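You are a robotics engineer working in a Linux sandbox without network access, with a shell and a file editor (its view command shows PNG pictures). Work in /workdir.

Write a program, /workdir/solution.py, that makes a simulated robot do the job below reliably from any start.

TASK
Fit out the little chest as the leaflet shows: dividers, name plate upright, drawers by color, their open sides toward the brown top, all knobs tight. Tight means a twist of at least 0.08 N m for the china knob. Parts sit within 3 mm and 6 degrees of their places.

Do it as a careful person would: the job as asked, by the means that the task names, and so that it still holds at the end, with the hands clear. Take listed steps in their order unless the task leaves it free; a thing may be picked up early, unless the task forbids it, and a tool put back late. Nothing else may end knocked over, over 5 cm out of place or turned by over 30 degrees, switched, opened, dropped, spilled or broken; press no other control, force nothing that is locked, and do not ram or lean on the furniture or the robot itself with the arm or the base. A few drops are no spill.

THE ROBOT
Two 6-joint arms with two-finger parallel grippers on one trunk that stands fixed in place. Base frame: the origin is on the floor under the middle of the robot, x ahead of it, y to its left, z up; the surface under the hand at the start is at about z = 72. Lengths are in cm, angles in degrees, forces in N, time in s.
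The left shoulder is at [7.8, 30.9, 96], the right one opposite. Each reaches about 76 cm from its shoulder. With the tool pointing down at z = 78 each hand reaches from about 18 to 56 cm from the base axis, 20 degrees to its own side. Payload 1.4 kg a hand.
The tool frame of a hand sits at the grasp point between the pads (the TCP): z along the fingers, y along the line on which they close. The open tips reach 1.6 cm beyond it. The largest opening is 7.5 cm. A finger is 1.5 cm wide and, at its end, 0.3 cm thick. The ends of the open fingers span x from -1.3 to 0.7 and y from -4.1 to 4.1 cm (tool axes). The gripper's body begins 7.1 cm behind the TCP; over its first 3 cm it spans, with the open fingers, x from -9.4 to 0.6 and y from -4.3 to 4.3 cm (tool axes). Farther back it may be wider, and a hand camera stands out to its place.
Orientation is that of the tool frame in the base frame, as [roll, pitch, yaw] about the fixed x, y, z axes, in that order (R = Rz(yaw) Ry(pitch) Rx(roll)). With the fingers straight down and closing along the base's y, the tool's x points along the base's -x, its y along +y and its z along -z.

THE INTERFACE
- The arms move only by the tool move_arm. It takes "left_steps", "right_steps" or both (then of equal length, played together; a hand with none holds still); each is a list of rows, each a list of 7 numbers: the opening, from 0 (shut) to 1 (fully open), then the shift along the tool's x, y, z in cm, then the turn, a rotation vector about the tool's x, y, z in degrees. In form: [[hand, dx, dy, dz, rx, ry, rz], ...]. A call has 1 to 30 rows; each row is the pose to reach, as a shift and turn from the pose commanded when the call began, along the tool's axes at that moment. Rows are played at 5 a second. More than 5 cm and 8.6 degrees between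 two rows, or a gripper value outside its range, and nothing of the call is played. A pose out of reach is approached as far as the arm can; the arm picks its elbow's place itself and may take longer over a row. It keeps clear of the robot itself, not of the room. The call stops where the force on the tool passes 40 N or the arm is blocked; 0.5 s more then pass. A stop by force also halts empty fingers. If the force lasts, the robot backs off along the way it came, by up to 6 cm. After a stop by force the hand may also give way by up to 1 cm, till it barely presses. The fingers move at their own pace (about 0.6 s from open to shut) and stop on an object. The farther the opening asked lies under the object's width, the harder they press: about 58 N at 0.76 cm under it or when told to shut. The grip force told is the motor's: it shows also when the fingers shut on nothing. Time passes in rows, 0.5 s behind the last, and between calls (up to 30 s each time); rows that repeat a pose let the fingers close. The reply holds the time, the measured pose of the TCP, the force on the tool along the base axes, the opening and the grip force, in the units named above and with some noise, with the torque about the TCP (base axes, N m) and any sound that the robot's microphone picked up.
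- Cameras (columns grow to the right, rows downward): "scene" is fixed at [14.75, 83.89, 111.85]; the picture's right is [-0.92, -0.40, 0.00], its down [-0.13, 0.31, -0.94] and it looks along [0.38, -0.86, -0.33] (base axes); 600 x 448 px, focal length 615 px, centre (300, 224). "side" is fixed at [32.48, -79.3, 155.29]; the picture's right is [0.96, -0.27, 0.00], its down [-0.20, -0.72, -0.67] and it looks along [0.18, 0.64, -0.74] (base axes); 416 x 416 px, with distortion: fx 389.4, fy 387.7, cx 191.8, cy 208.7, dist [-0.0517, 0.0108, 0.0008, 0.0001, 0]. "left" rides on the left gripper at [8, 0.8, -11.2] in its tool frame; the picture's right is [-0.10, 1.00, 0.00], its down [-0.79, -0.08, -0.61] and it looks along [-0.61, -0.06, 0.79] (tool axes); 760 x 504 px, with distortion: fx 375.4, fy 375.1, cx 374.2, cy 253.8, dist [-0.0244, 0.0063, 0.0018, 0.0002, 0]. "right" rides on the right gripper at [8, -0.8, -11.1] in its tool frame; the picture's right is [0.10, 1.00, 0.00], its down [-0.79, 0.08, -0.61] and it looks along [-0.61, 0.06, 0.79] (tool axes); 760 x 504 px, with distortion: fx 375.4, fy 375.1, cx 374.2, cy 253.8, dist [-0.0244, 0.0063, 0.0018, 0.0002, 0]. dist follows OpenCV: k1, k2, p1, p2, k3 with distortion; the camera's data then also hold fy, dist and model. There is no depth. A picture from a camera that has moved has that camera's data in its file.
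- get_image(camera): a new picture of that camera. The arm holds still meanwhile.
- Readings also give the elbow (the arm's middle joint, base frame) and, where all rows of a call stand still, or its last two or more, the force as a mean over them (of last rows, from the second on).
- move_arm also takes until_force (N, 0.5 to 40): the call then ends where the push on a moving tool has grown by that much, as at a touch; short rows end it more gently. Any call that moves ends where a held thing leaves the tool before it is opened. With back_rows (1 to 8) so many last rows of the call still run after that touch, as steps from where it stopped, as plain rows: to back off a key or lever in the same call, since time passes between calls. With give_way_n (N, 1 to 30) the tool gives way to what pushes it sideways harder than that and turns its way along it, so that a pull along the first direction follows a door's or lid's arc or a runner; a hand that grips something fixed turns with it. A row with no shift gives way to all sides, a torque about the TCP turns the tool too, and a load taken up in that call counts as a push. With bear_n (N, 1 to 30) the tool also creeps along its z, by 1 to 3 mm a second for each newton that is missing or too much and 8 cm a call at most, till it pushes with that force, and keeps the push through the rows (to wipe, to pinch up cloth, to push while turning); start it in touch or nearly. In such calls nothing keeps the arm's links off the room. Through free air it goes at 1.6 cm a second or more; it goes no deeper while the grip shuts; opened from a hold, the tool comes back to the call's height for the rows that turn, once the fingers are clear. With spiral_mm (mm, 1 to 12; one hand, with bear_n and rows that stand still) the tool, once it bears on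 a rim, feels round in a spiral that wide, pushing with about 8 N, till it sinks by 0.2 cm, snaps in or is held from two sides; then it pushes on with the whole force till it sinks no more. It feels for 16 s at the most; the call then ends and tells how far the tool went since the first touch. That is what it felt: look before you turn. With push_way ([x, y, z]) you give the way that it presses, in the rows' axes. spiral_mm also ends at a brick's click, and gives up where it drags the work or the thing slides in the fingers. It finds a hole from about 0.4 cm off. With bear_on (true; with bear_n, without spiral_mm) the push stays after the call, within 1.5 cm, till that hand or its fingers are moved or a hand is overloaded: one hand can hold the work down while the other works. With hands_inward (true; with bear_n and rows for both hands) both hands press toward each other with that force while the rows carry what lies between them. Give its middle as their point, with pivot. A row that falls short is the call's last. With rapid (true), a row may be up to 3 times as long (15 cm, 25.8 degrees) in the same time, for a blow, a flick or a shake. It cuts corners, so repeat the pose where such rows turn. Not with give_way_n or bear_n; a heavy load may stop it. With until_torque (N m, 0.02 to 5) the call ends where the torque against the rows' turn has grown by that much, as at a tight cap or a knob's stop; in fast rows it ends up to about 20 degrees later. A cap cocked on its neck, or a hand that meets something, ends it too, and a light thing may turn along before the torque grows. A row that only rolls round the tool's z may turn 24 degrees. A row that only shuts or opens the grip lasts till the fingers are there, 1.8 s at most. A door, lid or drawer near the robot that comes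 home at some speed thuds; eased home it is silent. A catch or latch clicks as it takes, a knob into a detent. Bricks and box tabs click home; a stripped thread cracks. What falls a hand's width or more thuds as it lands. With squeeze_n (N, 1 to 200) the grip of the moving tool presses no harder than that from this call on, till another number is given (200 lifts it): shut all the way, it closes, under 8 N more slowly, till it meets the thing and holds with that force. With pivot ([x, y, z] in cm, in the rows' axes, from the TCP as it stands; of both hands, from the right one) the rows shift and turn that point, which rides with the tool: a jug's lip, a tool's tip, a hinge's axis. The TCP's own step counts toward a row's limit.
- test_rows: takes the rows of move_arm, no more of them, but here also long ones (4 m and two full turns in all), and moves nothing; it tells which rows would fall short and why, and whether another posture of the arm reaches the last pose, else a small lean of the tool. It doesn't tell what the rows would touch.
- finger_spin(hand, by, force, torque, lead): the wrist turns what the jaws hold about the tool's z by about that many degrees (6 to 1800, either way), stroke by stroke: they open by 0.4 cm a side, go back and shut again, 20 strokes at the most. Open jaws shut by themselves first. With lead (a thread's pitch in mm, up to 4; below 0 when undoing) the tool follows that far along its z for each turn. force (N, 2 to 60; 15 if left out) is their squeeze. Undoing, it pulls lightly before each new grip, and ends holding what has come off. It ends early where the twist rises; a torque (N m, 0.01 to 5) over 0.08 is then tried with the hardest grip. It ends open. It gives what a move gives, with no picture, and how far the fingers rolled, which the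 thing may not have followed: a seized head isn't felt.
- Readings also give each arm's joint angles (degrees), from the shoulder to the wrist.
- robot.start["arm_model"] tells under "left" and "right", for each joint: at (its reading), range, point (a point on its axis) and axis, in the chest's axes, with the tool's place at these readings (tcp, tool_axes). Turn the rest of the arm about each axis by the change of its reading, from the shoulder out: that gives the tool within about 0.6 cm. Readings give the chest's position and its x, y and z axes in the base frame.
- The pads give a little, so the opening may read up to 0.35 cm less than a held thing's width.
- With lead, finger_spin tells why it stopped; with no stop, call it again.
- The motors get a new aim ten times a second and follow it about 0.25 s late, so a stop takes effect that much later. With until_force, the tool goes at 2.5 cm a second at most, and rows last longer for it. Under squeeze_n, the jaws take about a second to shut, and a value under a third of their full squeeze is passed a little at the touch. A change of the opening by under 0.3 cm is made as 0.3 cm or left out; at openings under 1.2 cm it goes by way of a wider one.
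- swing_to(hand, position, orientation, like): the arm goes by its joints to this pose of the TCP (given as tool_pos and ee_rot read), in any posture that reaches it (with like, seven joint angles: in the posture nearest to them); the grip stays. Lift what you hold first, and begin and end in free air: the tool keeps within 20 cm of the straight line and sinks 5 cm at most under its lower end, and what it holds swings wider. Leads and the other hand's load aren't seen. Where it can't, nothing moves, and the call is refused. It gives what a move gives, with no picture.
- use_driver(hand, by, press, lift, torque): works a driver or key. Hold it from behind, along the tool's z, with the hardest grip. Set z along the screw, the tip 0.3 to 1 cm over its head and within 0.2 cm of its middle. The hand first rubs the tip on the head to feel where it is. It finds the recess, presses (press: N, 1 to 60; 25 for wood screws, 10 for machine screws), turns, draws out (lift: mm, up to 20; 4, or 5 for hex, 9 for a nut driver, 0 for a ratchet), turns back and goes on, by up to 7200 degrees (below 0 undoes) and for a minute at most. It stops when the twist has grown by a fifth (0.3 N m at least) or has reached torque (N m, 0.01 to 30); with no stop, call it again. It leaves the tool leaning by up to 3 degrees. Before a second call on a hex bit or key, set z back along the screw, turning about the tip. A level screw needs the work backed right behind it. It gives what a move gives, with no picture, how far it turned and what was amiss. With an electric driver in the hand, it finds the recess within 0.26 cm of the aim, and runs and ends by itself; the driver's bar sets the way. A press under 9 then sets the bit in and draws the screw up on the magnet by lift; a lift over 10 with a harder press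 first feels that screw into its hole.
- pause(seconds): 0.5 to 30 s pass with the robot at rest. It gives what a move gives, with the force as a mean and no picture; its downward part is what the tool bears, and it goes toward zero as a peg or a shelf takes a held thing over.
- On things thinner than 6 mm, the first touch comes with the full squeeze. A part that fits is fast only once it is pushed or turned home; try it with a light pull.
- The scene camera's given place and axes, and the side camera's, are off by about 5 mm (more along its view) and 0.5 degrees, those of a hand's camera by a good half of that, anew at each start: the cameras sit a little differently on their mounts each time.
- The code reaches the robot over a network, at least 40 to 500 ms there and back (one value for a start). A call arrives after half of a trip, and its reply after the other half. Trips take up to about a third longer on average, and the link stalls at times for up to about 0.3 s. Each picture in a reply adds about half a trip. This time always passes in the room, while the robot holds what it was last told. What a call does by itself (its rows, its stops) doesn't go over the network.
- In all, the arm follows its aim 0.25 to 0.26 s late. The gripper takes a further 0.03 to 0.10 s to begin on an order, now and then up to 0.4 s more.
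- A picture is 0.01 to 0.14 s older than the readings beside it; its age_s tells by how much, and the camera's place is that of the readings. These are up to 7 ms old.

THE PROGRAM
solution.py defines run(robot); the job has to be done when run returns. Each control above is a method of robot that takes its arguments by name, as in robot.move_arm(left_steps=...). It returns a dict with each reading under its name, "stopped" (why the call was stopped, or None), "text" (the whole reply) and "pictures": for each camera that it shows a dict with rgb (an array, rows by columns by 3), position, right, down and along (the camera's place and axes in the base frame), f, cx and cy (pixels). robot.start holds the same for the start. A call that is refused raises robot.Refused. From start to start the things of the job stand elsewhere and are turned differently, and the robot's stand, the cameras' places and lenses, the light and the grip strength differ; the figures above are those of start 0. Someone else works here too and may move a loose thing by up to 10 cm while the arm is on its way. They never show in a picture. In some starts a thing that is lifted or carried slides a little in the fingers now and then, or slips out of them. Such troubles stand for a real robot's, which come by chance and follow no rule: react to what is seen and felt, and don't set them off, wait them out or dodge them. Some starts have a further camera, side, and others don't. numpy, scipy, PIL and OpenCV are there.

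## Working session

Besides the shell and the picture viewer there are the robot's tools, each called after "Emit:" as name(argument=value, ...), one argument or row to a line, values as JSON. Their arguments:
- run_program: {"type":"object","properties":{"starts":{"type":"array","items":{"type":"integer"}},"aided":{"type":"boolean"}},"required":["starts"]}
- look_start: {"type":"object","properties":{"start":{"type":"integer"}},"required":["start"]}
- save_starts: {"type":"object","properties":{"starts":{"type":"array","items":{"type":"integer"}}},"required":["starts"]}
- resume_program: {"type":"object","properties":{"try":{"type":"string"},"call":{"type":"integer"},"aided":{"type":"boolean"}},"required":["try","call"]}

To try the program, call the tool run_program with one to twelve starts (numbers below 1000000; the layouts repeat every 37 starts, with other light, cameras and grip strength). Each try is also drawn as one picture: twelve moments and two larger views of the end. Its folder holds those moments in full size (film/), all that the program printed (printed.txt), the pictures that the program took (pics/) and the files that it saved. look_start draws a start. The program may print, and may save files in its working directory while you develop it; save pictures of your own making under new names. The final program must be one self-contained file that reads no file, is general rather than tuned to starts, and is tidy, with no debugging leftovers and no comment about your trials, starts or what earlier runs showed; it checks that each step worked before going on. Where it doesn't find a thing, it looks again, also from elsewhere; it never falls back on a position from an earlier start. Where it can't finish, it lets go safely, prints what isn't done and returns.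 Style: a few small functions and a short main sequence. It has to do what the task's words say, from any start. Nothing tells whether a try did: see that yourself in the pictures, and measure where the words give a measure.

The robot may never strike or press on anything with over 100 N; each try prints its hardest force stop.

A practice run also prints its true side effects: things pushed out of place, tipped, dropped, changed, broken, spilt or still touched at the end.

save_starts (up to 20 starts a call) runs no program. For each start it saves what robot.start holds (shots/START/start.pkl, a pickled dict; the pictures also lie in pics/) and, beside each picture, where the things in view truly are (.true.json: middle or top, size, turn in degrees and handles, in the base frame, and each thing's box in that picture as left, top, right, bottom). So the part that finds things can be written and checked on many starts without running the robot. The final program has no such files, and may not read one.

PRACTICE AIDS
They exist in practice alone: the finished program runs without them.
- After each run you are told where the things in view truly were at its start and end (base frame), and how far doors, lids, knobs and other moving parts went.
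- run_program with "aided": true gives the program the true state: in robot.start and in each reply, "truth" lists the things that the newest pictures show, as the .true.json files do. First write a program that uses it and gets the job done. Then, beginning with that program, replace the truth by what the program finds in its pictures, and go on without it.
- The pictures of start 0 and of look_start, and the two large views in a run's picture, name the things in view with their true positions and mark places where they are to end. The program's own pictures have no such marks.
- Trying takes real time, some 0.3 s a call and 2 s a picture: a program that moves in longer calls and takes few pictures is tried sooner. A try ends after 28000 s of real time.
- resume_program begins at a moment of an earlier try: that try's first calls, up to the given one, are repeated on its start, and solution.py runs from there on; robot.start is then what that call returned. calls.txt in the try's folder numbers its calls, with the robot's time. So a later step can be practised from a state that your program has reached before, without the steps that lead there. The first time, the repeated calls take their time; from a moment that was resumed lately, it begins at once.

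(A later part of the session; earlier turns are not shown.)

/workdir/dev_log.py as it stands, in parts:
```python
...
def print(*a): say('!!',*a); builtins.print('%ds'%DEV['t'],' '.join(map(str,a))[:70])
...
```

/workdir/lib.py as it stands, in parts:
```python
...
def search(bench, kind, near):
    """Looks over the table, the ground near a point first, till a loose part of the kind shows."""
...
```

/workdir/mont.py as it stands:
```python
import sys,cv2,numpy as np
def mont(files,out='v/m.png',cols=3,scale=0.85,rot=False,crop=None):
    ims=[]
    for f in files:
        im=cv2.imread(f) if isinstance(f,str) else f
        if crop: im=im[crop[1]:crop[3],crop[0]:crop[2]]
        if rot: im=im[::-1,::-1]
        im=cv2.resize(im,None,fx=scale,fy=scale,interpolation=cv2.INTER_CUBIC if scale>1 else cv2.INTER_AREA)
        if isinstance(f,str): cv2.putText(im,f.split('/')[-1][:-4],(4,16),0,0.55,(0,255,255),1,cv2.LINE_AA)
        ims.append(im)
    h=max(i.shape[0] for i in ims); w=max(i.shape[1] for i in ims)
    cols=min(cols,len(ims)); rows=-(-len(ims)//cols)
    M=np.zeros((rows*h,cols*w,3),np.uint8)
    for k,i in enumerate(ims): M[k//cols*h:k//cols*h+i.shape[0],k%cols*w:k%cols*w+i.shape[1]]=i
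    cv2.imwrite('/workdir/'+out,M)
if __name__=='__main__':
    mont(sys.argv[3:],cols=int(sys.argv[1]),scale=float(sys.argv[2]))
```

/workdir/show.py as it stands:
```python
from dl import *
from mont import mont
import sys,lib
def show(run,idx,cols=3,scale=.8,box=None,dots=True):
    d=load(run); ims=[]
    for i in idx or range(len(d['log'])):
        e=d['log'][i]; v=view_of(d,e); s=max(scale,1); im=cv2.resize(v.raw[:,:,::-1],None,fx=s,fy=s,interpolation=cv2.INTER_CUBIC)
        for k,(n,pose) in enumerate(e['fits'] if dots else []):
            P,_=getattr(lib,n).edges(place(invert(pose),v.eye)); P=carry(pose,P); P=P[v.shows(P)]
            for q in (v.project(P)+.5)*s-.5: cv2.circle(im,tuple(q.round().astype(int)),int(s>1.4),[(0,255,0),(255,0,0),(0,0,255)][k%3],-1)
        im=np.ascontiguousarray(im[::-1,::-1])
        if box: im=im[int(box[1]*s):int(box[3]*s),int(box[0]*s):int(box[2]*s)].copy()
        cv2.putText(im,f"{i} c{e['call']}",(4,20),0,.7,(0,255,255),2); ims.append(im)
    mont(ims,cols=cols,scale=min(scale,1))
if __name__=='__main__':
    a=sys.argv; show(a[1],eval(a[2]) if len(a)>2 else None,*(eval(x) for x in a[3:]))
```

```bash
cd /workdir && awk '/CP 7 green/,/CP 12/' runs/038_start100/log.txt | cut -c1-200 | head -120
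```

```text
347/646s CP 7 green drawer
355/657s  close q0.73 vote 2.0 pics [107, 108]
355/657s LOCATE green drawer [19.2 43.7 75.5] l0 y151 
355/657s  plan left w5.7 slant0 lean0 roll-14 room28 -> SEAT [40.   9.6] l0
360/664s   sight #109 [0.01 0.21 0.28] paint 1.00
362/665s   sight #110 [-0.06 -0.01  0.14] paint 1.00
364/671s   grasped [ 0.21  0.02  0.12 -0.01  0.4   0.08] gap 5.6
367/674s   held #111 q[0.39] [-0.2 -0.  -0.1  0.  -0.4 -0. ] gap 5.64
371/680s    #112 off [-0.07 -0.23  6.58 -0.59 -0.66  0.87] cq0.71 [ 0.   0.  -0.2] q[0.44] [-0.2 -0.  -0.1  0.  -0.4 -0. ] 
373/686s    #113 off [-0.21  0.84  6.32  0.4  -0.14 -0.19] cq0.69 [-0.1  0.  -0.1] q[0.61] [ 0.4  0.1 -0.8  0.1 -0.3  0.1] 
375/691s    #114 off [0.25 1.38 4.76 2.44 0.03 1.1 ] cq0.70 [-0.1 -0.3 -0.1]  
378/694s    #115 off [0.11 1.05 5.07 1.99 0.35 0.92] cq0.70 [-0.   0.1  0. ] q[0.49] [ 0.4  0.1 -0.8  0.1 -0.3  0.1] 
380/699s    #116 off [-0.17 -0.15  5.87 -0.06  0.49 -0.05] cq0.75 [0.2 0.2 0.3] q[0.42] [ 0.4  0.1 -0.8  0.1 -0.3  0.1] 
382/705s    #117 off [ 0.24 -1.76  4.24 -2.87 -1.45 -0.1 ] cq0.91 [-0.   0.1  0. ]  
385/708s    #118 off [ 0.12 -0.68  5.31 -0.32 -0.32 -0.08] cq0.74 [-0.1  0.1  0. ] q[0.48] [ 0.4  0.1 -0.8  0.1 -0.3  0.1] 
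387/713s    #119 off [-0.04  0.12  5.74  0.34  0.49 -0.  ] cq0.74 [ 0.1 -0.2  0.1] q[0.46] [ 0.4  0.1 -0.8  0.1 -0.3  0.1] 
389/719s    #120 off [ 0.07 -0.01  5.56 -0.9  -1.57  0.19] cq0.70 [-0. -0.  0.]  
392/721s    #121 off [ 0.18 -0.11  6.2  -0.2  -0.82  0.18] cq0.79 [-0.   0.1 -0. ] q[0.42] [ 0.4  0.1 -0.8  0.1 -0.3  0.1] 
394/726s    #122 off [0.07 0.12 6.   0.07 0.21 0.23] cq0.71 [-0.  -0.  -0.1] q[0.45] [ 0.4  0.1 -0.8  0.1 -0.3  0.1] 
396/732s    #123 off [ 0.11  0.09  5.55 -0.63 -1.56  0.06] cq0.69 [ 0.1 -0.   0.1]  
399/735s    #124 off [ 0.21 -0.09  6.1  -0.36 -1.    0.05] cq0.75 [-0.   0.1 -0. ] q[0.44] [ 0.4  0.1 -0.8  0.1 -0.3  0.1] 
401/740s    #125 off [ 0.09  0.02  5.84 -0.03 -0.1  -0.02] cq0.74 [ 0.  -0.1 -0.1] q[0.44] [ 0.4  0.1 -0.8  0.1 -0.3  0.1] 
403/745s    #126 off [ 0.06  0.02  5.57 -0.79 -1.65 -0.17] cq0.68 [-0.  -0.   0.1]  
404/747s !! green drawer: it doesn't go in
412/762s   let go tz 0.08 [-2.4, -1.5, 16.4]
422/778s CP 8 pink drawer
431/791s  close q0.85 vote 2.0 pics [129, 130]
431/791s LOCATE pink drawer [38.  24.2 74.6] l0 y123 
431/791s  plan left w5.7 slant0 lean0 roll-43 room43 -> SEAT [28.9  2.9] l0
436/797s   sight #131 [0.03 0.02 0.11] paint 1.00
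438/799s   sight #132 [-0.03 -0.07  0.01] paint 1.00
440/804s   grasped [-0.03 -0.03  0.1   0.04  0.02 -0.16] gap 5.6
443/807s   held #133 q[0.85] [-0.1  0.  -0.   0.  -1.1 -0. ] gap 5.6
447/813s    #134 off [ 0.17 -0.37  6.45  0.14  0.19  0.49] cq0.92 [-0.   0.1  0.1] q[0.85] [-0.1 -0.  -0.1 -0.5 -0.6 -0. ] 
449/818s    #135 off [-0.37  0.06  5.87  0.12  0.94 -0.32] cq0.86 [0.1 0.1 0.3] q[0.82] [-0.  -0.  -0.1  0.3 -0.6  0.2] 
451/824s    #136 off [ 0.09  0.02  3.37  0.3  -0.26  0.14] cq0.82 [-0.1 -0.1 -0.2]  
452/827s   let go tz -0.01 [-0.3, 1.6, 1.1]
455/830s   HEIGHT #137 pink drawer 0.09 
455/830s CP 9 teal drawer
464/843s  close q0.93 vote -2.0 pics [138, 139]
464/843s LOCATE teal drawer [32.8 43.8 75.5] l0 y-70 
464/843s  plan left w4.9 slant0 lean0 roll86 room31 -> SEAT [34.7  3.8] l0
470/853s   sight #140 [0.06 0.17 0.41] paint 1.00
472/855s   sight #141 [ 0.05 -0.13 -0.11] paint 0.99
474/861s   grasped [-0.02 -0.13  0.13  0.25 -0.02 -0.25] gap 4.8
475/862s   stop: stopped in row 3 (left hand): the held thing left the tool; the commanded pose is now the measured one
475/862s !! teal drawer: stopped in row 3 (left hand): the held thing left the tool; the commanded pose is now the measured one
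483/872s CP 10 grey drawer
492/886s  close q0.72 vote -1.3 pics [143, 144]
492/886s LOCATE grey drawer [28.7 23.6 74.6] l0 y-114 
492/886s  plan left w4.9 slant0 lean0 roll84 room28 -> SEAT [40.7  4.6] l0
497/892s   sight #145 [ 0.   -0.04  0.22] paint 1.00
499/893s   sight #146 [ 0.07 -0.07 -0.  ] paint 1.00
501/899s   grasped [-0.1  -0.1   0.19  0.26 -0.18  0.02] gap 4.8
504/901s   held #147 q[0.89] [ 0.1 -0.  -0.2 -0.6  0.6  0.2] gap 4.8
508/908s    #148 off [ 0.25  0.04  6.59 -0.11 -0.21  0.06] cq0.83 [-0.1 -0.1 -0.1] q[0.99] [ 0.1  0.  -0.3 -0.9  0.7  0. ] 
510/913s    #149 off [-0.4   0.1   5.43  0.52  0.73 -0.12] cq0.84 [0.1 0.1 0.2] q[0.99] [ 0.1  0.  -0.3 -0.9  0.7  0. ] 
512/919s    #150 off [ 0.01  0.01  3.67  0.02 -0.07 -0.02] cq0.80 [ 0. -0.  0.]  
513/922s   let go tz 0.03 [4.2, -3.9, -0.4]
516/925s   HEIGHT #151 grey drawer 0.13 
516/925s CP 11 green drawer
524/936s  close q0.64 vote -2.8 pics [152, 153]
533/955s  close q0.63 vote -2.5 pics [154, 155]
533/955s LOCATE green drawer [26.  39.1 75.3] l87 y179 
533/955s  plan left w5.7 slant45 lean8 roll54 room35 -> stand [33.  20.5] l0
538/963s   sight #156 [ 0.16 -0.4   0.2 ] paint 0.97
540/965s   sight #157 [0.02 0.1  0.04] paint 0.95
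542/971s   grasped [ 0.01  0.07  0.09 -0.17  0.35 -0.04] gap 5.76
545/973s   held #158 q[0.68 0.67] [-0.2  0.1  0.4 -8.1 -1.2  0.2] gap 5.76
549/982s   let go tz 0.03 [-0.7, -0.4, 3.5]
559/994s  close q0.80 vote -2.0 pics [160, 161]
559/994s LOCATE green drawer [32.5 19.8 74.6] l0 y173 
559/994s  plan left w5.7 slant0 lean0 roll-100 room17 -> SEAT [40.   9.6] l0
565/1006s   sight #162 [0.07 0.17 0.05] paint 1.00
567/1008s   sight #163 [0.03 0.02 0.12] paint 1.00
569/1014s   grasped [ 0.02 -0.08  0.16  0.04  0.04 -0.2 ] gap 5.6
572/1016s   held #164 q[0.87] [ 0.   0.  -0.1 -0.6 -0.8  0. ] gap 5.6
577/1025s    #165 off [ 0.05  0.19  6.58 -0.16  0.23  0.24] cq0.74 [ 0. -0. -0.] q[0.88] [ 0.  -0.  -0.1 -0.  -0.3  0.5] 
579/1030s    #166 off [-0.15 -0.    5.59  0.23  0.33 -0.06] cq0.80 [0.1 0.1 0.3] q[0.87] [ 0.1 -0.  -0.2 -0.3 -0.2  0.3] 
581/1036s    #167 off [ 0.09  0.05  3.53 -0.37 -0.56  0.01] cq0.76 [-0.1 -0.1 -0.1]  
582/1039s   let go tz -0.02 [-1.1, 1.4, 0.5]
585/1042s   HEIGHT #168 green drawer 0.09 
585/1042s CP 12 teal drawer
```

```bash
cd /workdir && python show.py 038_start100 "[107,110,111,113,117,126,127,141,142]" 3 0.7
```

```text
(no output)
```

View /workdir/v/m.png

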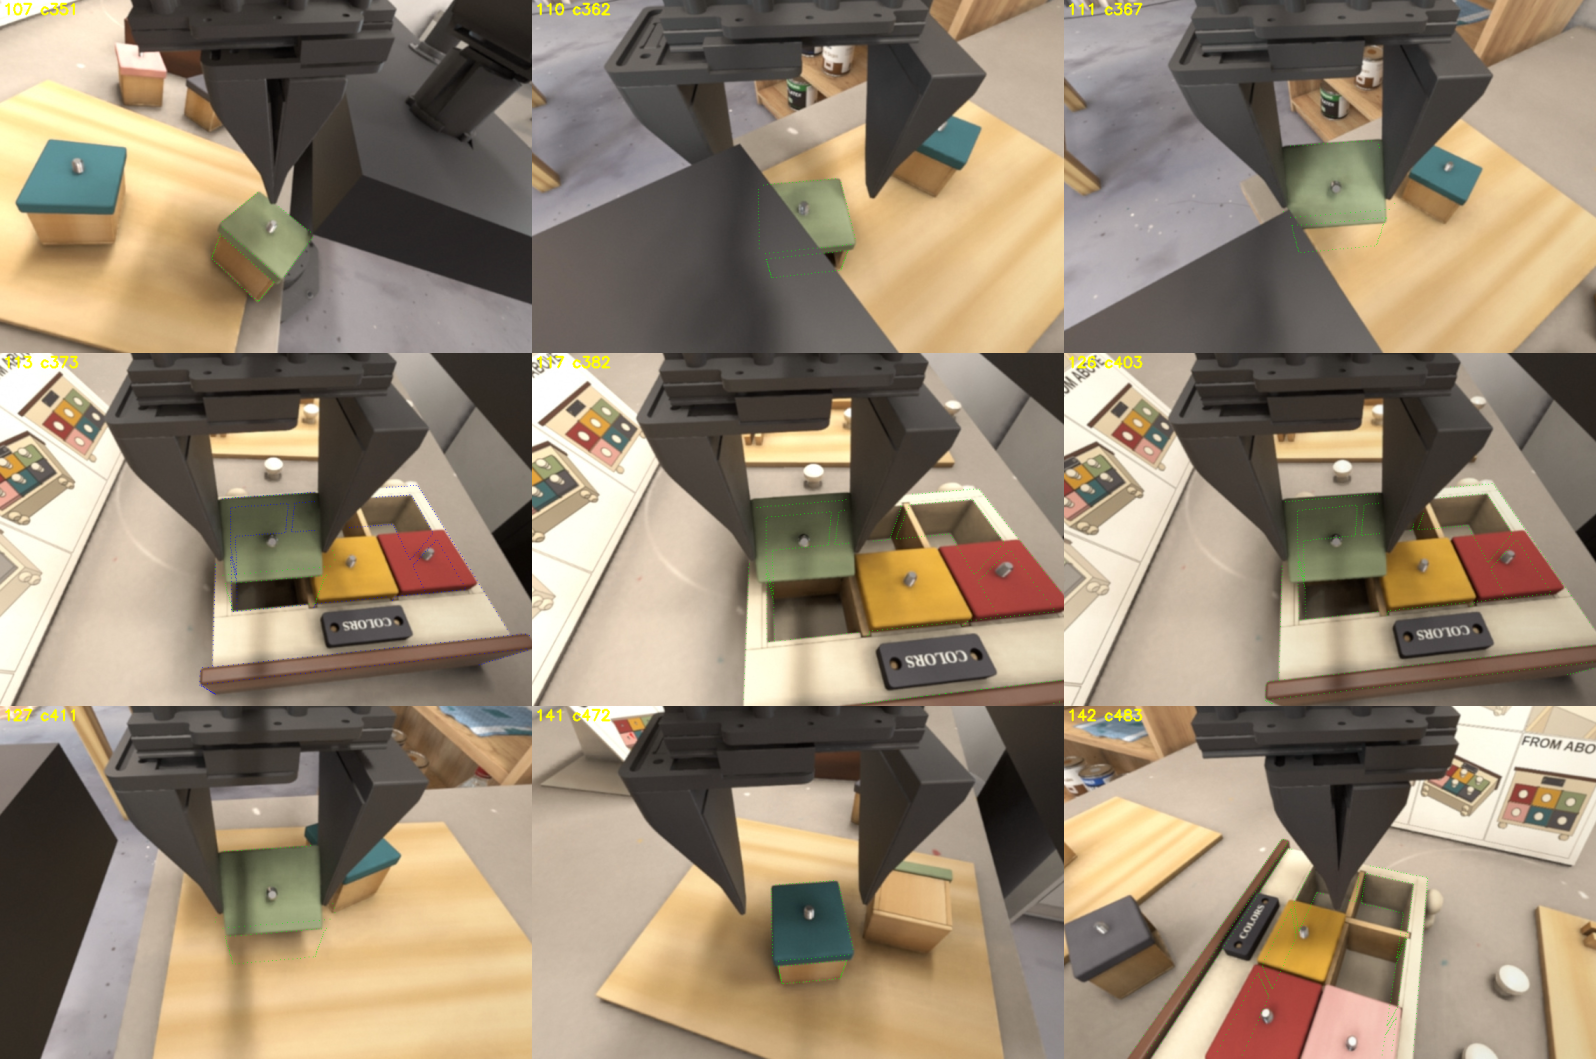

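```bash
cd /workdir && cat src/70_plan.py src/45_parts.py
```

```text
# ---------------------------------------------------------------- planning

MARGIN = 0.9
REGRASP_COST = 6
PADS = shift(-0.3, 0, 0.8)
LEANS = np.array([0, -8, 8, -15, 15, -22, 22, -27, 27])
ROBOT_BODY = np.array([[-50, -44, 0], [16.5, 44, 87.5]])
HAND_BODY = Shape([rectangle(-9.4, 0.6, -6.3, 6.3, -7.1), rectangle(-9.4, 0.6, -6.3, 6.3, -12),
                   rectangle(5, 10.5, -2.5, 2.5, -10), rectangle(5, 10.5, -2.5, 2.5, -13.5),
                   [(-4.4, 0, -2.7), (-8.6, 0, -7.1)], [(0.6, -4, -6), (0.6, 4, -6)], circle(-4.4, 0, -18, 3.3, 6)],
                  step=2.0).points
HAND_CORNERS = np.vstack([np.c_[*grid([-9.4, 0.6], [-6.3, 6.3], [-7.1, -12])],
                          np.c_[*grid([5, 9.5], [-2.5, 2.5], [-10, -13.5])], [0, 0, 1.6]])


@dataclass
class Move:
    """The arm takes the part, which has the pose `part`, with the tool at `tool`, and brings it to `goal`."""
    arm: Arm
    grip: Grip
    part: np.ndarray
    tool: np.ndarray
    goal: np.ndarray
    final: bool


def hand_points(gap):
    return np.vstack([finger_shape(min(gap, FULL_GAP), 0.6).points, HAND_BODY])


def reach_costs(arm, tools, lift):
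    """How awkward tool poses are: by the joints' ends, by the robot's own body, and by trouble that they led to."""
    room = np.min([arm.room(poses) for poses in (tools, shift(z=lift) @ tools, tools @ shift(z=-6))], 0)
    costs = penalty(room / DEG, 1, 12)
    fine = np.isfinite(costs)
    points = carry(forward(arm.solve(tools[fine]), arm.side), HAND_CORNERS)
    off_base = np.maximum(np.hypot(points[..., 0] - 6, abs(points[..., 1]) - 30) - 8.5, points[..., 2] - 99.5)
    costs[fine] += 1.5 * penalty(np.minimum(outside(ROBOT_BODY, points), off_base).min(-1), -0.4, 3)
    for pose in arm.failed:
        costs += 4 * (abs(tools - pose) < [0.4, 0.4, 0.4, 7]).all((1, 2))
    return costs


def crowding_costs(bench, tools, gap, *but):
    """How near the hand comes to the things on the table, to the table itself, and to what may stand beyond."""
    hand = hand_points(gap)
    points = carry(tools, hand)
    over_ground = points[..., 2] - bench.level(points) - 0.07 * (1.6 - hand[:, 2])
    beyond = np.where(points[..., 0] > 25, bench.beyond(points), 0)
    return (penalty(bench.clearance(points, *but).min(-1), -0.1, 1.2) + penalty(over_ground.min(-1), -0.1, 0.25)
            + np.maximum(beyond.max(-1) - 8, 0) / 2)


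def hold_costs(bench, part, poses, leans=LEANS[:1], fitting=False):
    """The costs of holding the part at the poses, by pose, arm, grip, twin and lean of the tool.
    Where it is being fitted, few grips will do but nothing is in their way."""
    kind, costs = part.kind, []
    for arm, grip in itertools.product(bench.arms, kind.grips):
        tools = poses[:, None, None] @ np.array(kind.twins)[:, None] @ leaning(grip, leans)
        usable = (tools[..., 2, 2] < -0.5) & (abs(tools[..., 2, 1]) < 0.6)
        cost = np.full(usable.shape, np.inf)
        if fitting and grip.fitting_cost < np.inf:
            cost[usable] = reach_costs(arm, tools[usable], 6) + grip.fitting_cost
        if not fitting and usable.any():
            cost[usable] = reach_costs(arm, tools[usable], 2.5)
            fine = np.isfinite(cost)
            cost[fine] += crowding_costs(bench, tools[fine], grip.width + 2 * MARGIN, part)
        costs.append(cost + (leans / 9) ** 2)
    return np.stack(costs, 1).reshape(len(poses), len(bench.arms), len(kind.grips), len(kind.twins), len(leans))


def leaning(grip, leans):
    """The grip with the tool leaning sideways, which lets it reach farther."""
    return grip.pose @ PADS @ turn("x", leans * DEG) @ invert(PADS)


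def fitting_costs(bench, part, seats):
    """The costs of fitting the part at the seats, by seat, arm, grip and twin."""
    costs = hold_costs(bench, part, seats, fitting=True)[..., 0]
    if part.kind is KNOBS:
        away = np.stack([norm(seats[:, :2, 3] - arm_base(arm.side)[:2, 3]) for arm in bench.arms], 1)
        screwing = penalty(np.minimum(51.5 - away, away - 20), 0, 4) + penalty(seats[:, :1, 3], 26, 29)
        costs += screwing[..., None, None]
    return costs


def taking_costs(bench, part):
    """The costs of taking the part where it is, by arm, grip, twin and lean: to set it down, and to fit it.
    Only a divider lines up with leaning pads, so that it can be fitted so."""
    leans = LEANS if part.kind.rails or part.kind.shape is DRAWER else LEANS[:5]
    costs = hold_costs(bench, part, part.pose[None], leans)[0] + [[[grip.cost]] for grip in part.kind.grips]
    return costs, costs if part.kind.rails else costs[..., :1]


def free_stands(bench, part, avoid):
    """Poses in which the part can be set down on free and even ground, clear of the chest at the poses to avoid."""
    spots = shift(*grid(np.arange(26, 58, 3.5), np.arange(-46, 50, 3.5)))
    spots[:, 2, 3] = bench.level(spots[:, :3, 3])
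    spots = spots[(bench.beyond(spots[:, :3, 3]) < 1) & (bench.clearance(spots[:, :3, 3] + [0, 0, 1], part) > 2.9)]
    for chest in avoid:
        spots = spots[outside(CHEST.bounds, carry(invert(chest), spots[:, :3, 3])) > part.kind.shape.radius + 4]
    stands = (spots[:, None] @ np.array(part.kind.stands)).reshape(-1, 4, 4)
    points = carry(stands, np.vstack([part.kind.shape.corners, part.kind.shape.points[::10]]))
    off = bench.off_boards(points)
    even = (off.min(-1) > 1.5) | (off.max(-1) < -1.5)
    return stands[even & (bench.clearance(points, part).min(-1) > 2) & (bench.beyond(points).max(-1) < 3)]


def stand_costs(bench, part, stands, fitting):
    """The costs of setting the part down at the stands, by stand, arm, grip and twin, with all moves after that."""
    holding = hold_costs(bench, part, stands)[..., 0]
    hold = holding.min(3)
    again = hold + [grip.cost for grip in part.kind.grips] + REGRASP_COST * (5 if part.kind.rails else 1)
    onward = fitting.min(2)
    for _ in range(3):
        rest = (again + onward).min((1, 2), initial=np.inf) + norm(stands[:, :3, 3] - bench.chest.middle) / 30
        onward = np.minimum(onward, (hold + rest[:, None, None]).min(0, initial=np.inf))
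    return holding + np.minimum(rest, 80)[:, None, None, None]


def plan_move(bench, part, goal, avoid=()):
    """The part's next move: to its goal if one hand can take it there, else to a stand from where that is easier.
    With poses of the chest to avoid, it is only to be moved aside."""
    kind, goals = part.kind, goal[None]
    to_stand, to_fit = taking_costs(bench, part)
    fitting = fitting_costs(bench, part, goals)
    totals = fitting + to_fit.min((2, 3))[..., None] + (np.inf if len(avoid) else 0)
    if totals.min() > REGRASP_COST:
        stands = free_stands(bench, part, avoid)
        by_stands = stand_costs(bench, part, stands, fitting[0]) + to_stand.min((2, 3))[..., None]
        goals, totals = np.vstack([goals, stands]), np.vstack([totals, by_stands])
    if totals.min() > (120 if len(avoid) else 80):
        raise Trouble("no hand can take it there")
    goal, arm, grip, goal_twin = np.unravel_index(totals.argmin(), totals.shape)
    taking = (to_stand if goal else to_fit)[arm, grip]
    twin, lean = np.unravel_index(taking.argmin(), taking.shape)
    pose = part.pose @ kind.twins[twin]
    return Move(bench.arms[arm], kind.grips[grip], pose, pose @ leaning(kind.grips[grip], LEANS[lean]),
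                goals[goal] @ kind.twins[goal_twin], goal == 0)


def working_costs(bench, chests, jobs):
    """How hard the jobs, pairs of a kind and a seat, are with the chest at each of the poses."""
    costs = np.zeros(len(chests))
    for kind, same_jobs in itertools.groupby(jobs, lambda job: job[0]):
        parts = bench.loose(kind) or [Part(kind, UPRIGHT)]
        direct = np.max([taking_costs(bench, part)[1].min((2, 3)) for part in parts[:2]], 0)
        taking = np.minimum(direct - min(direct.min(), 20), REGRASP_COST * (8 if kind.rails else 0.3))
        for _, seat in same_jobs:
            fine = np.isfinite(costs)
            costs[fine] += (fitting_costs(bench, parts[0], chests[fine] @ seat).min(3) + taking).min((1, 2))
    return costs


def in_the_way(bench, ways):
    """For ways of the chest, each a row of poses: which of the loose parts stand in it."""
    blocking = {}
    for part in bench.parts:
        if part.kind in KINDS and part.seat is None:
            room = outside(CHEST.bounds, carry(invert(ways), carry(part.pose, part.shape.corners))).min(-1)
            blocking[part] = room.min(1) < np.minimum(room[:, 0] - 0.2, 1.0)
    return blocking


def plan_drag(bench, jobs, tried):
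    """The move that drags the chest to where the jobs are easiest, or None if it may stay.
    A part in the way costs the more, the oftener moving it aside has been tried."""
    chest = bench.chest
    staying = working_costs(bench, chest.pose[None], jobs)[0]
    if staying < 10:
        return None
    x, y, yaw = grid(np.arange(-18, 7, 2), np.arange(-14, 15, 2), np.arange(-75, 76, 15) * DEG)
    parts = np.linspace(0, 1, 7)
    ways = shift(np.outer(x, parts), np.outer(y, parts)) @ chest.pose @ turn("z", np.outer(yaw, parts))
    rim = carry(ways, Shape([rectangle(-10.4, 10.4, -7.2, 9.15, 1)], step=2).points)
    room = np.minimum(bench.off_boards(rim), np.where(rim[..., 0] < chest.pose[0, 3], 8.7, 3) - bench.beyond(rim))
    free = (room >= np.minimum(room[:, :1] - 0.2, 1.2)).all((1, 2))
    goals, effort = ways[free, -1], np.hypot(x, y)[free] / 4 + abs(yaw[free]) / (15 * DEG)
    work = working_costs(bench, goals, jobs)
    clearing = sum(blocks * (100 if part.kind.rails else 5 * 4 ** tried.count(part))
                   for part, blocks in in_the_way(bench, ways[free]).items())
    holding = hold_costs(bench, chest, chest.pose[None]) + hold_costs(bench, chest, goals, fitting=True)
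    totals = holding[..., 0, 0] + [grip.cost for grip in FRAME.grips] + (work + effort + clearing)[:, None, None]
    if staying <= totals.min() + 4:
        return None
    goal, arm, grip = np.unravel_index(totals.argmin(), totals.shape)
    return Move(bench.arms[arm], FRAME.grips[grip], chest.pose, chest.pose @ FRAME.grips[grip].pose, goals[goal], False)


# ---------------------------------------------------------------- the kinds of parts

@dataclass(eq=False)
class Grip:
    """The tool's pose in a part's axes, the width that it holds, and what it costs to carry and to fit a part so."""
    pose: np.ndarray
    width: float
    cost: float
    fitting_cost: float


@dataclass(eq=False)
class Kind:
    """What like parts share. Rests are the ways in which one may be found, stands those in which it may be set down,
    and twins the turns that change nothing for its use. The spot is where its paint shows."""
    name: str
    shape: Shape
    paint: tuple = ()
    spot: tuple = ()
    rests: list = ()
    stands: list = ()
    twins: list = (np.eye(4),)
    grips: list = ()
    count: int = 1
    rails: Shape = None

    @property
    def resting(self):
        """The shape as it shows on the table."""
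        return hidden_by(self.rails, self.shape) if self.rails else self.shape


@dataclass(eq=False)
class Part:
    """A thing on the table. Once it is fitted, its seat is its pose in the chest's axes.
    It is done when it has been found home or tight there. `tries` counts how often it has been chosen."""
    kind: Kind
    pose: np.ndarray
    seat: np.ndarray = None
    done: bool = False
    tries: int = 0

    @property
    def shape(self):
        return self.kind.resting if self.seat is None else self.kind.shape

    @property
    def middle(self):
        return place(self.pose, self.kind.shape.middle)


def tipped(axis, degrees, lift):
    return shift(z=lift) @ turn(axis, degrees * DEG)


def turned(poses, step, end=180):
    """The poses, each turned about the upright in steps of so many degrees."""
    return [turn("z", yaw * DEG) @ pose for pose in poses for yaw in range(0, end, step)]


def grips_at(point, width, yaws, slants, fitting=None):
    """Grips that have the middle of the pads at the point or, at some cost, just short of it. A slanted grip tilts
    about the line on which the fingers close. `fitting` has the costs of the slants with which a part can be fitted."""
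    return [Grip(pointing_down(*point, yaw * DEG, slant * DEG) @ shift(0.3, 0, -0.8 - short), width,
                 min(abs(slant) / 30, 1) + 5 * short, np.inf if short else (fitting or {}).get(slant, np.inf))
            for yaw in yaws for slant in slants for short in (0, 0.35)]


def divider_kind(name, shape, count):
    fitting = {0: 0, 11: 0.7, 22: 2, -20: 3}
    grips = grips_at((shape.bounds[0, 0] + 2.6, 0, 3.2), 0.5, [0], fitting, fitting)
    return Kind(name, shape, (-0.38, 0.18, 0.41), (0, 0, 3), turned([UPRIGHT], 5), turned([UPRIGHT], 20),
                turned([UPRIGHT], 180, 360), grips, count, rail_shape(shape))


def drawer_kind(color, paint):
    lying = [tipped("x", 87, 2.2), tipped("x", -87, 2.2), tipped("y", 87, 2.55), tipped("y", -87, 2.55)]
    rests = turned([UPRIGHT], 10) + turned([tipped("x", 16, 0), tipped("y", 16, 0)], 15, 360) + turned(lying[::2], 12, 360)
    slants, fitting = (0, 11, 22, -20, 45, -43, 70, -70, 90, -90, 110, -110), {0: 0, 11: 0.3, 22: 2}
    grips = grips_at((0, 0, 4.9), 4.9, (0, 180), slants, fitting) + grips_at((0, 0, 4.9), 5.7, (90, 270), slants, fitting)
    stands = turned([UPRIGHT], 30, 360) + turned(lying, 60, 360)
    return Kind(color + " drawer", DRAWER, paint, (0, 0, 5), rests, stands, grips=grips)


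def plate_kind():
    rests = turned([UPRIGHT], 10) + turned([tipped("x", 18, 0), tipped("y", 14, 0)], 15, 360)
    slants = (0, 11, 25, -15)
    grips = grips_at((0, 0, 1), 2.0, (0, 180), slants) + grips_at((0, 0, 1), 5.4, (90, 270), slants, {0: 0, 11: 0.5})
    return Kind("name plate", PLATE, (-0.72, -0.02, -0.09), (0, 0, 1), rests, turned([UPRIGHT], 30, 360), grips=grips)


def knob_kind():
    """With a slant of 11 degrees the wrist stays above the knob as the hand turns it."""
    rests = [UPRIGHT, tipped("x", 180, 2.4)] + turned([tipped("y", 74, 0.7)], 20, 360)
    stands = rests[:2] + turned([tipped("y", 74, 0.75), tipped("y", 100, 1.5)], 40, 360)
    grips = (grips_at((0, 0, 1.75), 2.3, [0], (11, -15, 30, -33, 42, 58, -58, 74, -74, 90, -90), {11: 0})
             + grips_at((0, 0, 1.25), 2.3, [0], (140, -138, 148, -150, 164, -162, 180)))
    return Kind("knob", KNOB, (0.33, -0.03, -0.03), (0, 0, 1.8), rests, stands, turned([UPRIGHT], 20, 360), grips, 6)


def chest_kind():
    walls = [((x, y, RIM - 1), (90, 270)) for x in (-9.2, 9.2) for y in (-2.5, 2.5)]
    walls += [((x, -5.45, RIM - 1), (0, 180)) for x in (-5.9, 0, 5.9)]
    grips = [grip for point, yaws in walls for grip in grips_at(point, 1.2, yaws, (0, 15), {0: 0, 15: 0})]
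    return Kind("chest", CHEST, grips=grips)


UPRIGHT = np.eye(4)
DRAWER_PAINTS = {"red": (-0.72, 0.78, 0.41), "yellow": (-0.36, 0.2, 0.87), "green": (-0.26, -0.12, 0.1),
                 "pink": (0.0, 0.2, 0.07), "teal": (-0.6, -0.47, -0.36), "grey": (-0.62, -0.02, -0.12)}
DRAWERS = [drawer_kind(color, paint) for color, paint in DRAWER_PAINTS.items()]
LONG = divider_kind("long divider", LONG_DIVIDER, 1)
SHORT = divider_kind("short divider", SHORT_DIVIDER, 2)
NAME_PLATE, KNOBS, FRAME = plate_kind(), knob_kind(), chest_kind()
KINDS = [*DRAWERS, LONG, SHORT, NAME_PLATE, KNOBS]
```

```bash
cd /workdir && cat > h1.py <<'E'
import re,glob,numpy as np,collections
Q=collections.defaultdict(list)
for f in sorted(glob.glob('runs/038_*/log.txt')):
    for l in open(f):
        m=re.search(r'LOCATE (.*?) \[',l)
        if m: kind=m[1].split()[-1]
        m=re.search(r'#(\d+).* q\[([\d. ]+)\]',l)
        if m: Q[kind].append((max(map(float,m[2].split())),f[5:-8],int(m[1])))
for k,v in Q.items():
    v.sort(); print(k,len(v),np.percentile([x[0] for x in v],[5,25,50]),v[:25])
E
python h1.py; awk '/CP 8 pink/,/CP 14/' runs/038_start102/log.txt | cut -c1-200 | head -120
```

```text
divider 113 [0.706 0.78  0.83 ] [(0.57, '038_start102', 39), (0.57, '038_start106', 39), (0.59, '038_start108', 39), (0.7, '038_start106', 44), (0.7, '038_start106', 59), (0.7, '038_start108', 92), (0.71, '038_start106', 41), (0.71, '038_start106', 56), (0.71, '038_start106', 60), (0.71, '038_start85', 72), (0.71, '038_start85', 75), (0.72, '038_start106', 42), (0.72, '038_start106', 45), (0.72, '038_start85', 65), (0.73, '038_start100', 55), (0.73, '038_start100', 56), (0.73, '038_start85', 44), (0.73, '038_start85', 68), (0.74, '038_start109', 39), (0.74, '038_start85', 47), (0.75, '038_start109', 74), (0.76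, '038_start109', 60), (0.76, '038_start85', 41), (0.77, '038_start104', 42), (0.77, '038_start109', 52)]
plate 32 [0.602 0.665 0.765] [(0.49, '038_start109', 86), (0.58, '038_start109', 84), (0.62, '038_start100', 85), (0.62, '038_start100', 86), (0.62, '038_start108', 108), (0.64, '038_start100', 83), (0.64, '038_start108', 107), (0.65, '038_start100', 82), (0.67, '038_start102', 91), (0.68, '038_start109', 83), (0.7, '038_start100', 81), (0.7, '038_start109', 87), (0.72, '038_start104', 76), (0.73, '038_start85', 97), (0.75, '038_start106', 94), (0.76, '038_start102', 92), (0.77, '038_start106', 93), (0.79, '038_start109', 82), (0.8, '038_start104', 77), (0.8, '038_start85', 105), (0.81, '038_start102', 90), (0.82, '038_start106', 92), (0.82, '038_start78', 90), (0.88, '038_start85', 103), (0.88, '038_start85', 104)]
drawer 176 [0.4575 0.83   0.87  ] [(0.13, '038_start109', 103), (0.19, '038_start102', 169), (0.39, '038_start100', 111), (0.42, '038_start100', 116), (0.42, '038_start100', 121), (0.44, '038_start100', 112), (0.44, '038_start100', 124), (0.44, '038_start100', 125), (0.45, '038_start100', 122), (0.46, '038_start100', 119), (0.48, '038_start100', 118), (0.49, '038_start100', 115), (0.6, '038_start102', 135), (0.61, '038_start100', 113), (0.68, '038_start100', 158), (0.68, '038_start78', 147), (0.72, '038_start102', 175), (0.73, '038_start106', 110), (0.73, '038_start106', 125), (0.73, '038_start78', 126), (0.74, '038_start100', 93), (0.74, '038_start106', 152), (0.75, '038_start106', 131), (0.77, '038_start106', 116), (0.77, '038_start106', 118)]
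knob 184 [0.6015 0.6875 0.73  ] [(0.5, '038_start109', 231), (0.53, '038_start109', 165), (0.53, '038_start85', 253), (0.54, '038_start109', 290), (0.55, '038_start109', 257), (0.55, '038_start85', 252), (0.59, '038_start109', 310), (0.6, '038_start100', 268), (0.6, '038_start108', 293), (0.6, '038_start85', 251), (0.61, '038_start102', 253), (0.61, '038_start109', 251), (0.62, '038_start109', 259), (0.63, '038_start100', 270), (0.63, '038_start102', 254), (0.63, '038_start109', 186), (0.64, '038_start100', 224), (0.64, '038_start100', 288), (0.64, '038_start109', 284), (0.65, '038_start102', 257), (0.65, '038_start102', 258), (0.65, '038_start106', 283), (0.65, '038_start109', 258), (0.65, '038_start109', 270), (0.65, '038_start109', 311)]
407/810s CP 8 pink drawer
414/819s  close q0.73 vote 4.0 pics [125, 126]
414/819s LOCATE pink drawer [48.9 19.1 74.4] l87 y-24 
414/819s  plan left w5.7 slant70 lean0 roll-86 room31 -> stand [47. 10.] l87
419/831s   sight #127 [ 0.   -0.19  0.19] paint 0.94
421/833s   sight #128 [0.07 0.18 0.01] paint 0.89
423/839s   grasped [-0.03 -0.12 -0.02  0.14  0.1  -0.1 ] gap 5.62
426/842s   held #129 q[0.85] [ 0.   0.   0.  -0.3  0.4 -0. ] gap 5.62
431/854s   let go tz -0.03 [-0.8, 0.6, 0.2]
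442/871s  close q0.73 vote 4.0 pics [131, 132]
442/871s LOCATE pink drawer [47.2 12.8 74.5] l85 y-179 
442/871s  plan left w5.7 slant45 lean0 roll-93 room24 -> stand [47. 10.] l0
446/879s   sight #133 [-0.06  0.05  0.23] paint 0.92
448/881s   sight #134 [-0.05 -0.09  0.01] paint 0.87
450/887s   grasped [-0.04  0.02 -0.03 -0.05 -0.08  0.22] gap 5.64
453/890s   held #135 q[0.6] [ 0.   0.   0.  -0.   0.1 -0. ] gap 5.63
458/902s   let go tz 0.04 [-1.8, -0.1, 1.4]
467/914s  close q0.93 vote 2.0 pics [137, 138]
467/914s LOCATE pink drawer [48.3  8.1 74.6] l0 y28 
467/914s  plan left w4.9 slant0 lean0 roll-53 room15 -> SEAT [31.1  2.4] l0
473/925s   sight #139 [0.1  0.16 0.11] paint 1.00
475/927s   sight #140 [-0.03  0.03 -0.07] paint 1.00
477/933s   grasped [-0.01  0.03  0.03  0.11  0.03 -0.11] gap 4.81
479/937s   stop: stopped in row 3 (left hand): the held thing left the tool; the commanded pose is now the measured one
479/937s !! pink drawer: stopped in row 3 (left hand): the held thing left the tool; the commanded pose is now the measured one
484/943s CP 9 teal drawer
492/955s  close q0.88 vote 2.0 pics [142, 143]
492/955s LOCATE teal drawer [46.7 38.9 75.5] l0 y89 
492/955s  plan left w4.9 slant0 lean0 roll-72 room31 -> SEAT [34.7 -2.3] l0
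497/966s   sight #144 [0.07 0.06 0.4 ] paint 1.00
499/967s   sight #145 [-0.01  0.05  0.01] paint 1.00
501/973s   grasped [-0.01 -0.   -0.07  0.17 -0.02  0.07] gap 4.81
504/976s   held #146 q[0.92] [ 0.   0.   0.   0.5 -0.3  0.1] gap 4.81
508/983s    #147 off [ 0.39  0.03  6.63 -0.66 -1.04  0.3 ] cq0.78 [-0.1 -0.   0. ] q[0.87] [ 0.   0.   0.1  0.5 -0.3  0.1] 
510/989s    #148 off [ 0.01 -0.28  5.65  0.07  0.28 -0.38] cq0.77 [-0.   0.2  0.3] q[0.86] [ 0.   0.   0.1  0.3 -0.4  0.1] 
512/995s    #149 off [ 0.04  0.09  3.55 -0.01 -0.02  0.  ] cq0.75 [-0.  -0.1 -0.1]  
513/998s   let go tz -0.04 [-1.1, 1.1, 1.0]
516/1002s   HEIGHT #150 teal drawer 0.24 
516/1002s CP 10 grey drawer
524/1015s  close q0.85 vote 2.0 pics [151, 152]
524/1015s LOCATE grey drawer [31.3 32.6 75.1] l10 y-159 
524/1015s  plan left w5.7 slant0 lean0 roll64 room23 -> SEAT [38.5 -6.6] l0
530/1027s   sight #153 [-0.11 -0.3   0.4 ] paint 0.98
532/1029s   sight #154 [0.06 0.01 0.01] paint 0.97
534/1035s   grasped [ 0.01 -0.08  0.18  0.38  0.06 -0.13] gap 5.66
537/1038s   held #155 q[0.78] [ 0.   0.  -0.1 -2.2  0.4  0.3] gap 5.66
541/1044s    #156 off [ 0.13  0.38  6.62  0.43 -0.68 -0.54] cq0.94 [ 0.1 -0.1 -0.1] q[0.9] [ 0.  -0.  -0.2 -2.   0.3  0.4] 
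543/1050s    #157 off [-0.22 -0.13  5.63 -0.13  0.06 -0.12] cq0.93 [0.  0.1 0.1] q[0.86] [ 0.1 -0.  -0.2 -1.5  0.3  0.6] 
545/1056s    #158 off [ 0.2   0.    3.55  0.05 -0.29 -0.19] cq0.91 [-0.  0. -0.]  
546/1059s   let go tz -0.02 [1.2, -2.2, 0.8]
549/1062s   HEIGHT #159 grey drawer 0.14 
549/1062s CP 11 pink drawer
557/1073s  close q0.48 vote -2.7 pics [160, 161]
565/1088s  close q0.71 vote 4.0 pics [162, 163]
565/1088s LOCATE pink drawer [48.8  4.9 74.4] l86 y44 
565/1088s !! pink drawer: no hand can take it there
570/1099s CP 12 pink drawer
578/1112s  close q0.78 vote 4.0 pics [165, 166]
578/1112s LOCATE pink drawer [48.8  5.1 74.5] l86 y44 
578/1112s  plan left w5.7 slant110 lean22 roll22 room15 -> stand [40.  27.5] l87
583/1121s   sight #167 [-0.08 -0.13  0.04] paint 1.00
585/1123s   sight #168 [ 0.01  0.05 -0.06] paint 0.98
587/1130s   grasped [-1.43  0.16 -1.47 -1.   -1.99  0.62] gap 5.92
590/1133s   held #169 q[0.18 0.19] [  1.5  -0.    1.4 -22.    2.    0.4] gap 5.7
594/1144s   let go tz -0.01 [-2.5, -0.1, 4.5]
604/1158s  close q0.62 vote 4.0 pics [171, 172]
604/1158s LOCATE pink drawer [40.2 30.6 75.4] l85 y177 
604/1158s  plan left w5.7 slant45 lean0 roll-55 room33 -> stand [47. 10.] l0
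609/1169s   sight #173 [-0.25  0.41 -0.04] paint 0.75
611/1171s   sight #174 [ 0.08 -0.38 -0.57] paint 0.64
613/1177s   grasped [-0.01 -0.02  0.07  0.16  0.09 -0.09] gap 5.66
616/1180s   held #175 q[0.72] [-0.2  0.   0.7  0.3  1.8  0.6] gap 5.66
621/1192s   let go tz 0.04 [1.9, -1.2, 0.0]
631/1205s  close q0.74 vote 2.0 pics [177, 178]
631/1205s LOCATE pink drawer [46.7 10.4 74.6] l0 y29 
631/1205s  plan left w4.9 slant0 lean0 roll-52 room22 -> SEAT [31.   2.5] l0
636/1215s   sight #179 [0.14 0.27 0.09] paint 1.00
638/1217s   sight #180 [-0.01 -0.04 -0.01] paint 1.00
640/1223s   grasped [-0.03 -0.06  0.03  0.05 -0.18 -0.09] gap 4.8
643/1226s   held #181 q[0.92] [ 0.2  0.  -0.1 -0.  -0.   0.2] gap 4.8
647/1231s    #182 off [ 0.34  0.06  6.38  0.52 -0.34  0.71] cq0.84 [ 0.  -0.2 -0.2] q[0.82] [ 0.2  0.  -0.1 -0.1  0.2  0.2] 
649/1237s    #183 off [ 0.05 -0.02  5.86 -0.14 -0.21 -0.04] cq0.81 [0.  0.1 0.1] q[0.86] [ 0.2  0.  -0.2 -0.2  0.2  0.2] 
651/1243s    #184 off [-0.07 -0.05  3.43 -0.05  0.12 -0.18] cq0.80 [-0.   0.1  0.1]  
652/1246s   let go tz -0.03 [-0.8, 0.7, 1.8]
655/1250s   HEIGHT #185 pink drawer 0.16 
655/1250s CP 13 knob
664/1265s  close q0.87 vote inf pics [186, 187]
664/1265s LOCATE knob [ 51.3 -14.1  73.4] l0 y0 
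664/1265s  plan right w2.3 slant11 lean0 roll-57 room22 -> SEAT [35.   5.8] l0
669/1271s   sight #188 [0.28 0.25 0.  ] paint 0.98
671/1273s   sight #189 [ 0.1   0.11 -0.06] paint 0.96
673/1279s   grasped [ 0.02 -0.07  0.03  0.05  0.02  0.11] gap 2.18
676/1283s   held #190 q[0.66] [-0.1 -0.   0.1  0.1  0.6 -0. ] gap 2.18
680/1288s     front q0.74 [-0.03  0.07  0.06]
680/1288s    #191 off [-0.4  -0.25  3.11  1.    0.35 -0.31] cq0.90 [-0.2 -0.2 -0.2] q[0.72] [-0.1  0.   0.1 -0.1  0.8  0. ] 
682/1294s     front q0.84 [-0.03  0.08  0.08]
682/1294s    #192 off [ 0.13  0.14  2.43  0.44 -0.34  0.06] cq0.76 [ 0.1 -0.  -0.1] q[0.76] [-0.1 -0.   0.1 -0.2  0.7  0. ] 
685/1305s    #193 off [ 0.15  0.    0.58 -0.43 -0.1   0.03] cq0.74 [ 0.1  0.1 -0. ]  
687/1309s    #194 off [ 0.05 -0.01  2.5   0.3  -0.39  0.07] cq0.81 [ 0.1 -0.  -0. ]  
687/1309s   HEIGHT #194 red drawer 2.02 
689/1320s     stroke to 105 tz 0.10 F [-6.0, -8.4, 1.0]
689/1320s   let go tz 0.10 [-6.0, -8.4, 1.0]
695/1334s     regrip #195 cq0.77 [-0.2 -0.1  0.2] [ 0.08 -0.04 -0.11] gap 2.18 
696/1342s     stroke to 105 tz 0.09 F [-2.0, -2.4, -0.3]
701/1354s     regrip #196 cq0.78 [ 0. -0. -0.] [ 0.01 -0.01  0.01] gap 2.18 
702/1362s     stroke to 105 tz 0.07 F [-0.4, -2.0, 0.4]
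707/1373s     regrip #197 cq0.77 [ 0.  0. -0.] [-0.03  0.07  0.11] gap 2.22 
708/1382s     stroke to 105 tz 0.06 F [-2.2, -3.5, 0.1]
713/1394s     regrip #198 cq0.77 [-0.  0.  0.] [-0.01 -0.05 -0.18] gap 2.2 
714/1402s     stroke to 105 tz 0.07 F [-0.9, -2.1, 0.8]
719/1414s     regrip #199 cq0.78 [-0.  -0.  -0.1] [ 0.05 -0.05 -0.2 ] gap 2.18 
720/1422s     stroke to 105 tz 0.07 F [-4.6, -6.7, -0.3]
725/1434s     regrip #200 cq0.77 [ 0.  -0.   0.1] [ 0.03 -0.05 -0.21] gap 2.18 
726/1442s     stroke to 105 tz 0.05 F [-4.2, -6.0, 0.0]
731/1454s     regrip #201 cq0.77 [-0.  0.  0.] [0.02 0.09 0.14] gap 2.18 
732/1463s     stroke to 105 tz 0.06 F [-3.1, -5.9, 0.5]
737/1475s     regrip #202 cq0.80 [ 0. -0. -0.] [ 0.03  0.03 -0.08] gap 2.21 
738/1483s     stroke to 105 tz 0.06 F [-4.6, -8.3, -0.2]
743/1495s     regrip #203 cq0.76 [ 0. -0.  0.] [-0.06  0.01 -0.09] gap 2.21 
744/1504s     stroke to 105 tz 0.07 F [-5.8, -9.5, 0.5]
```

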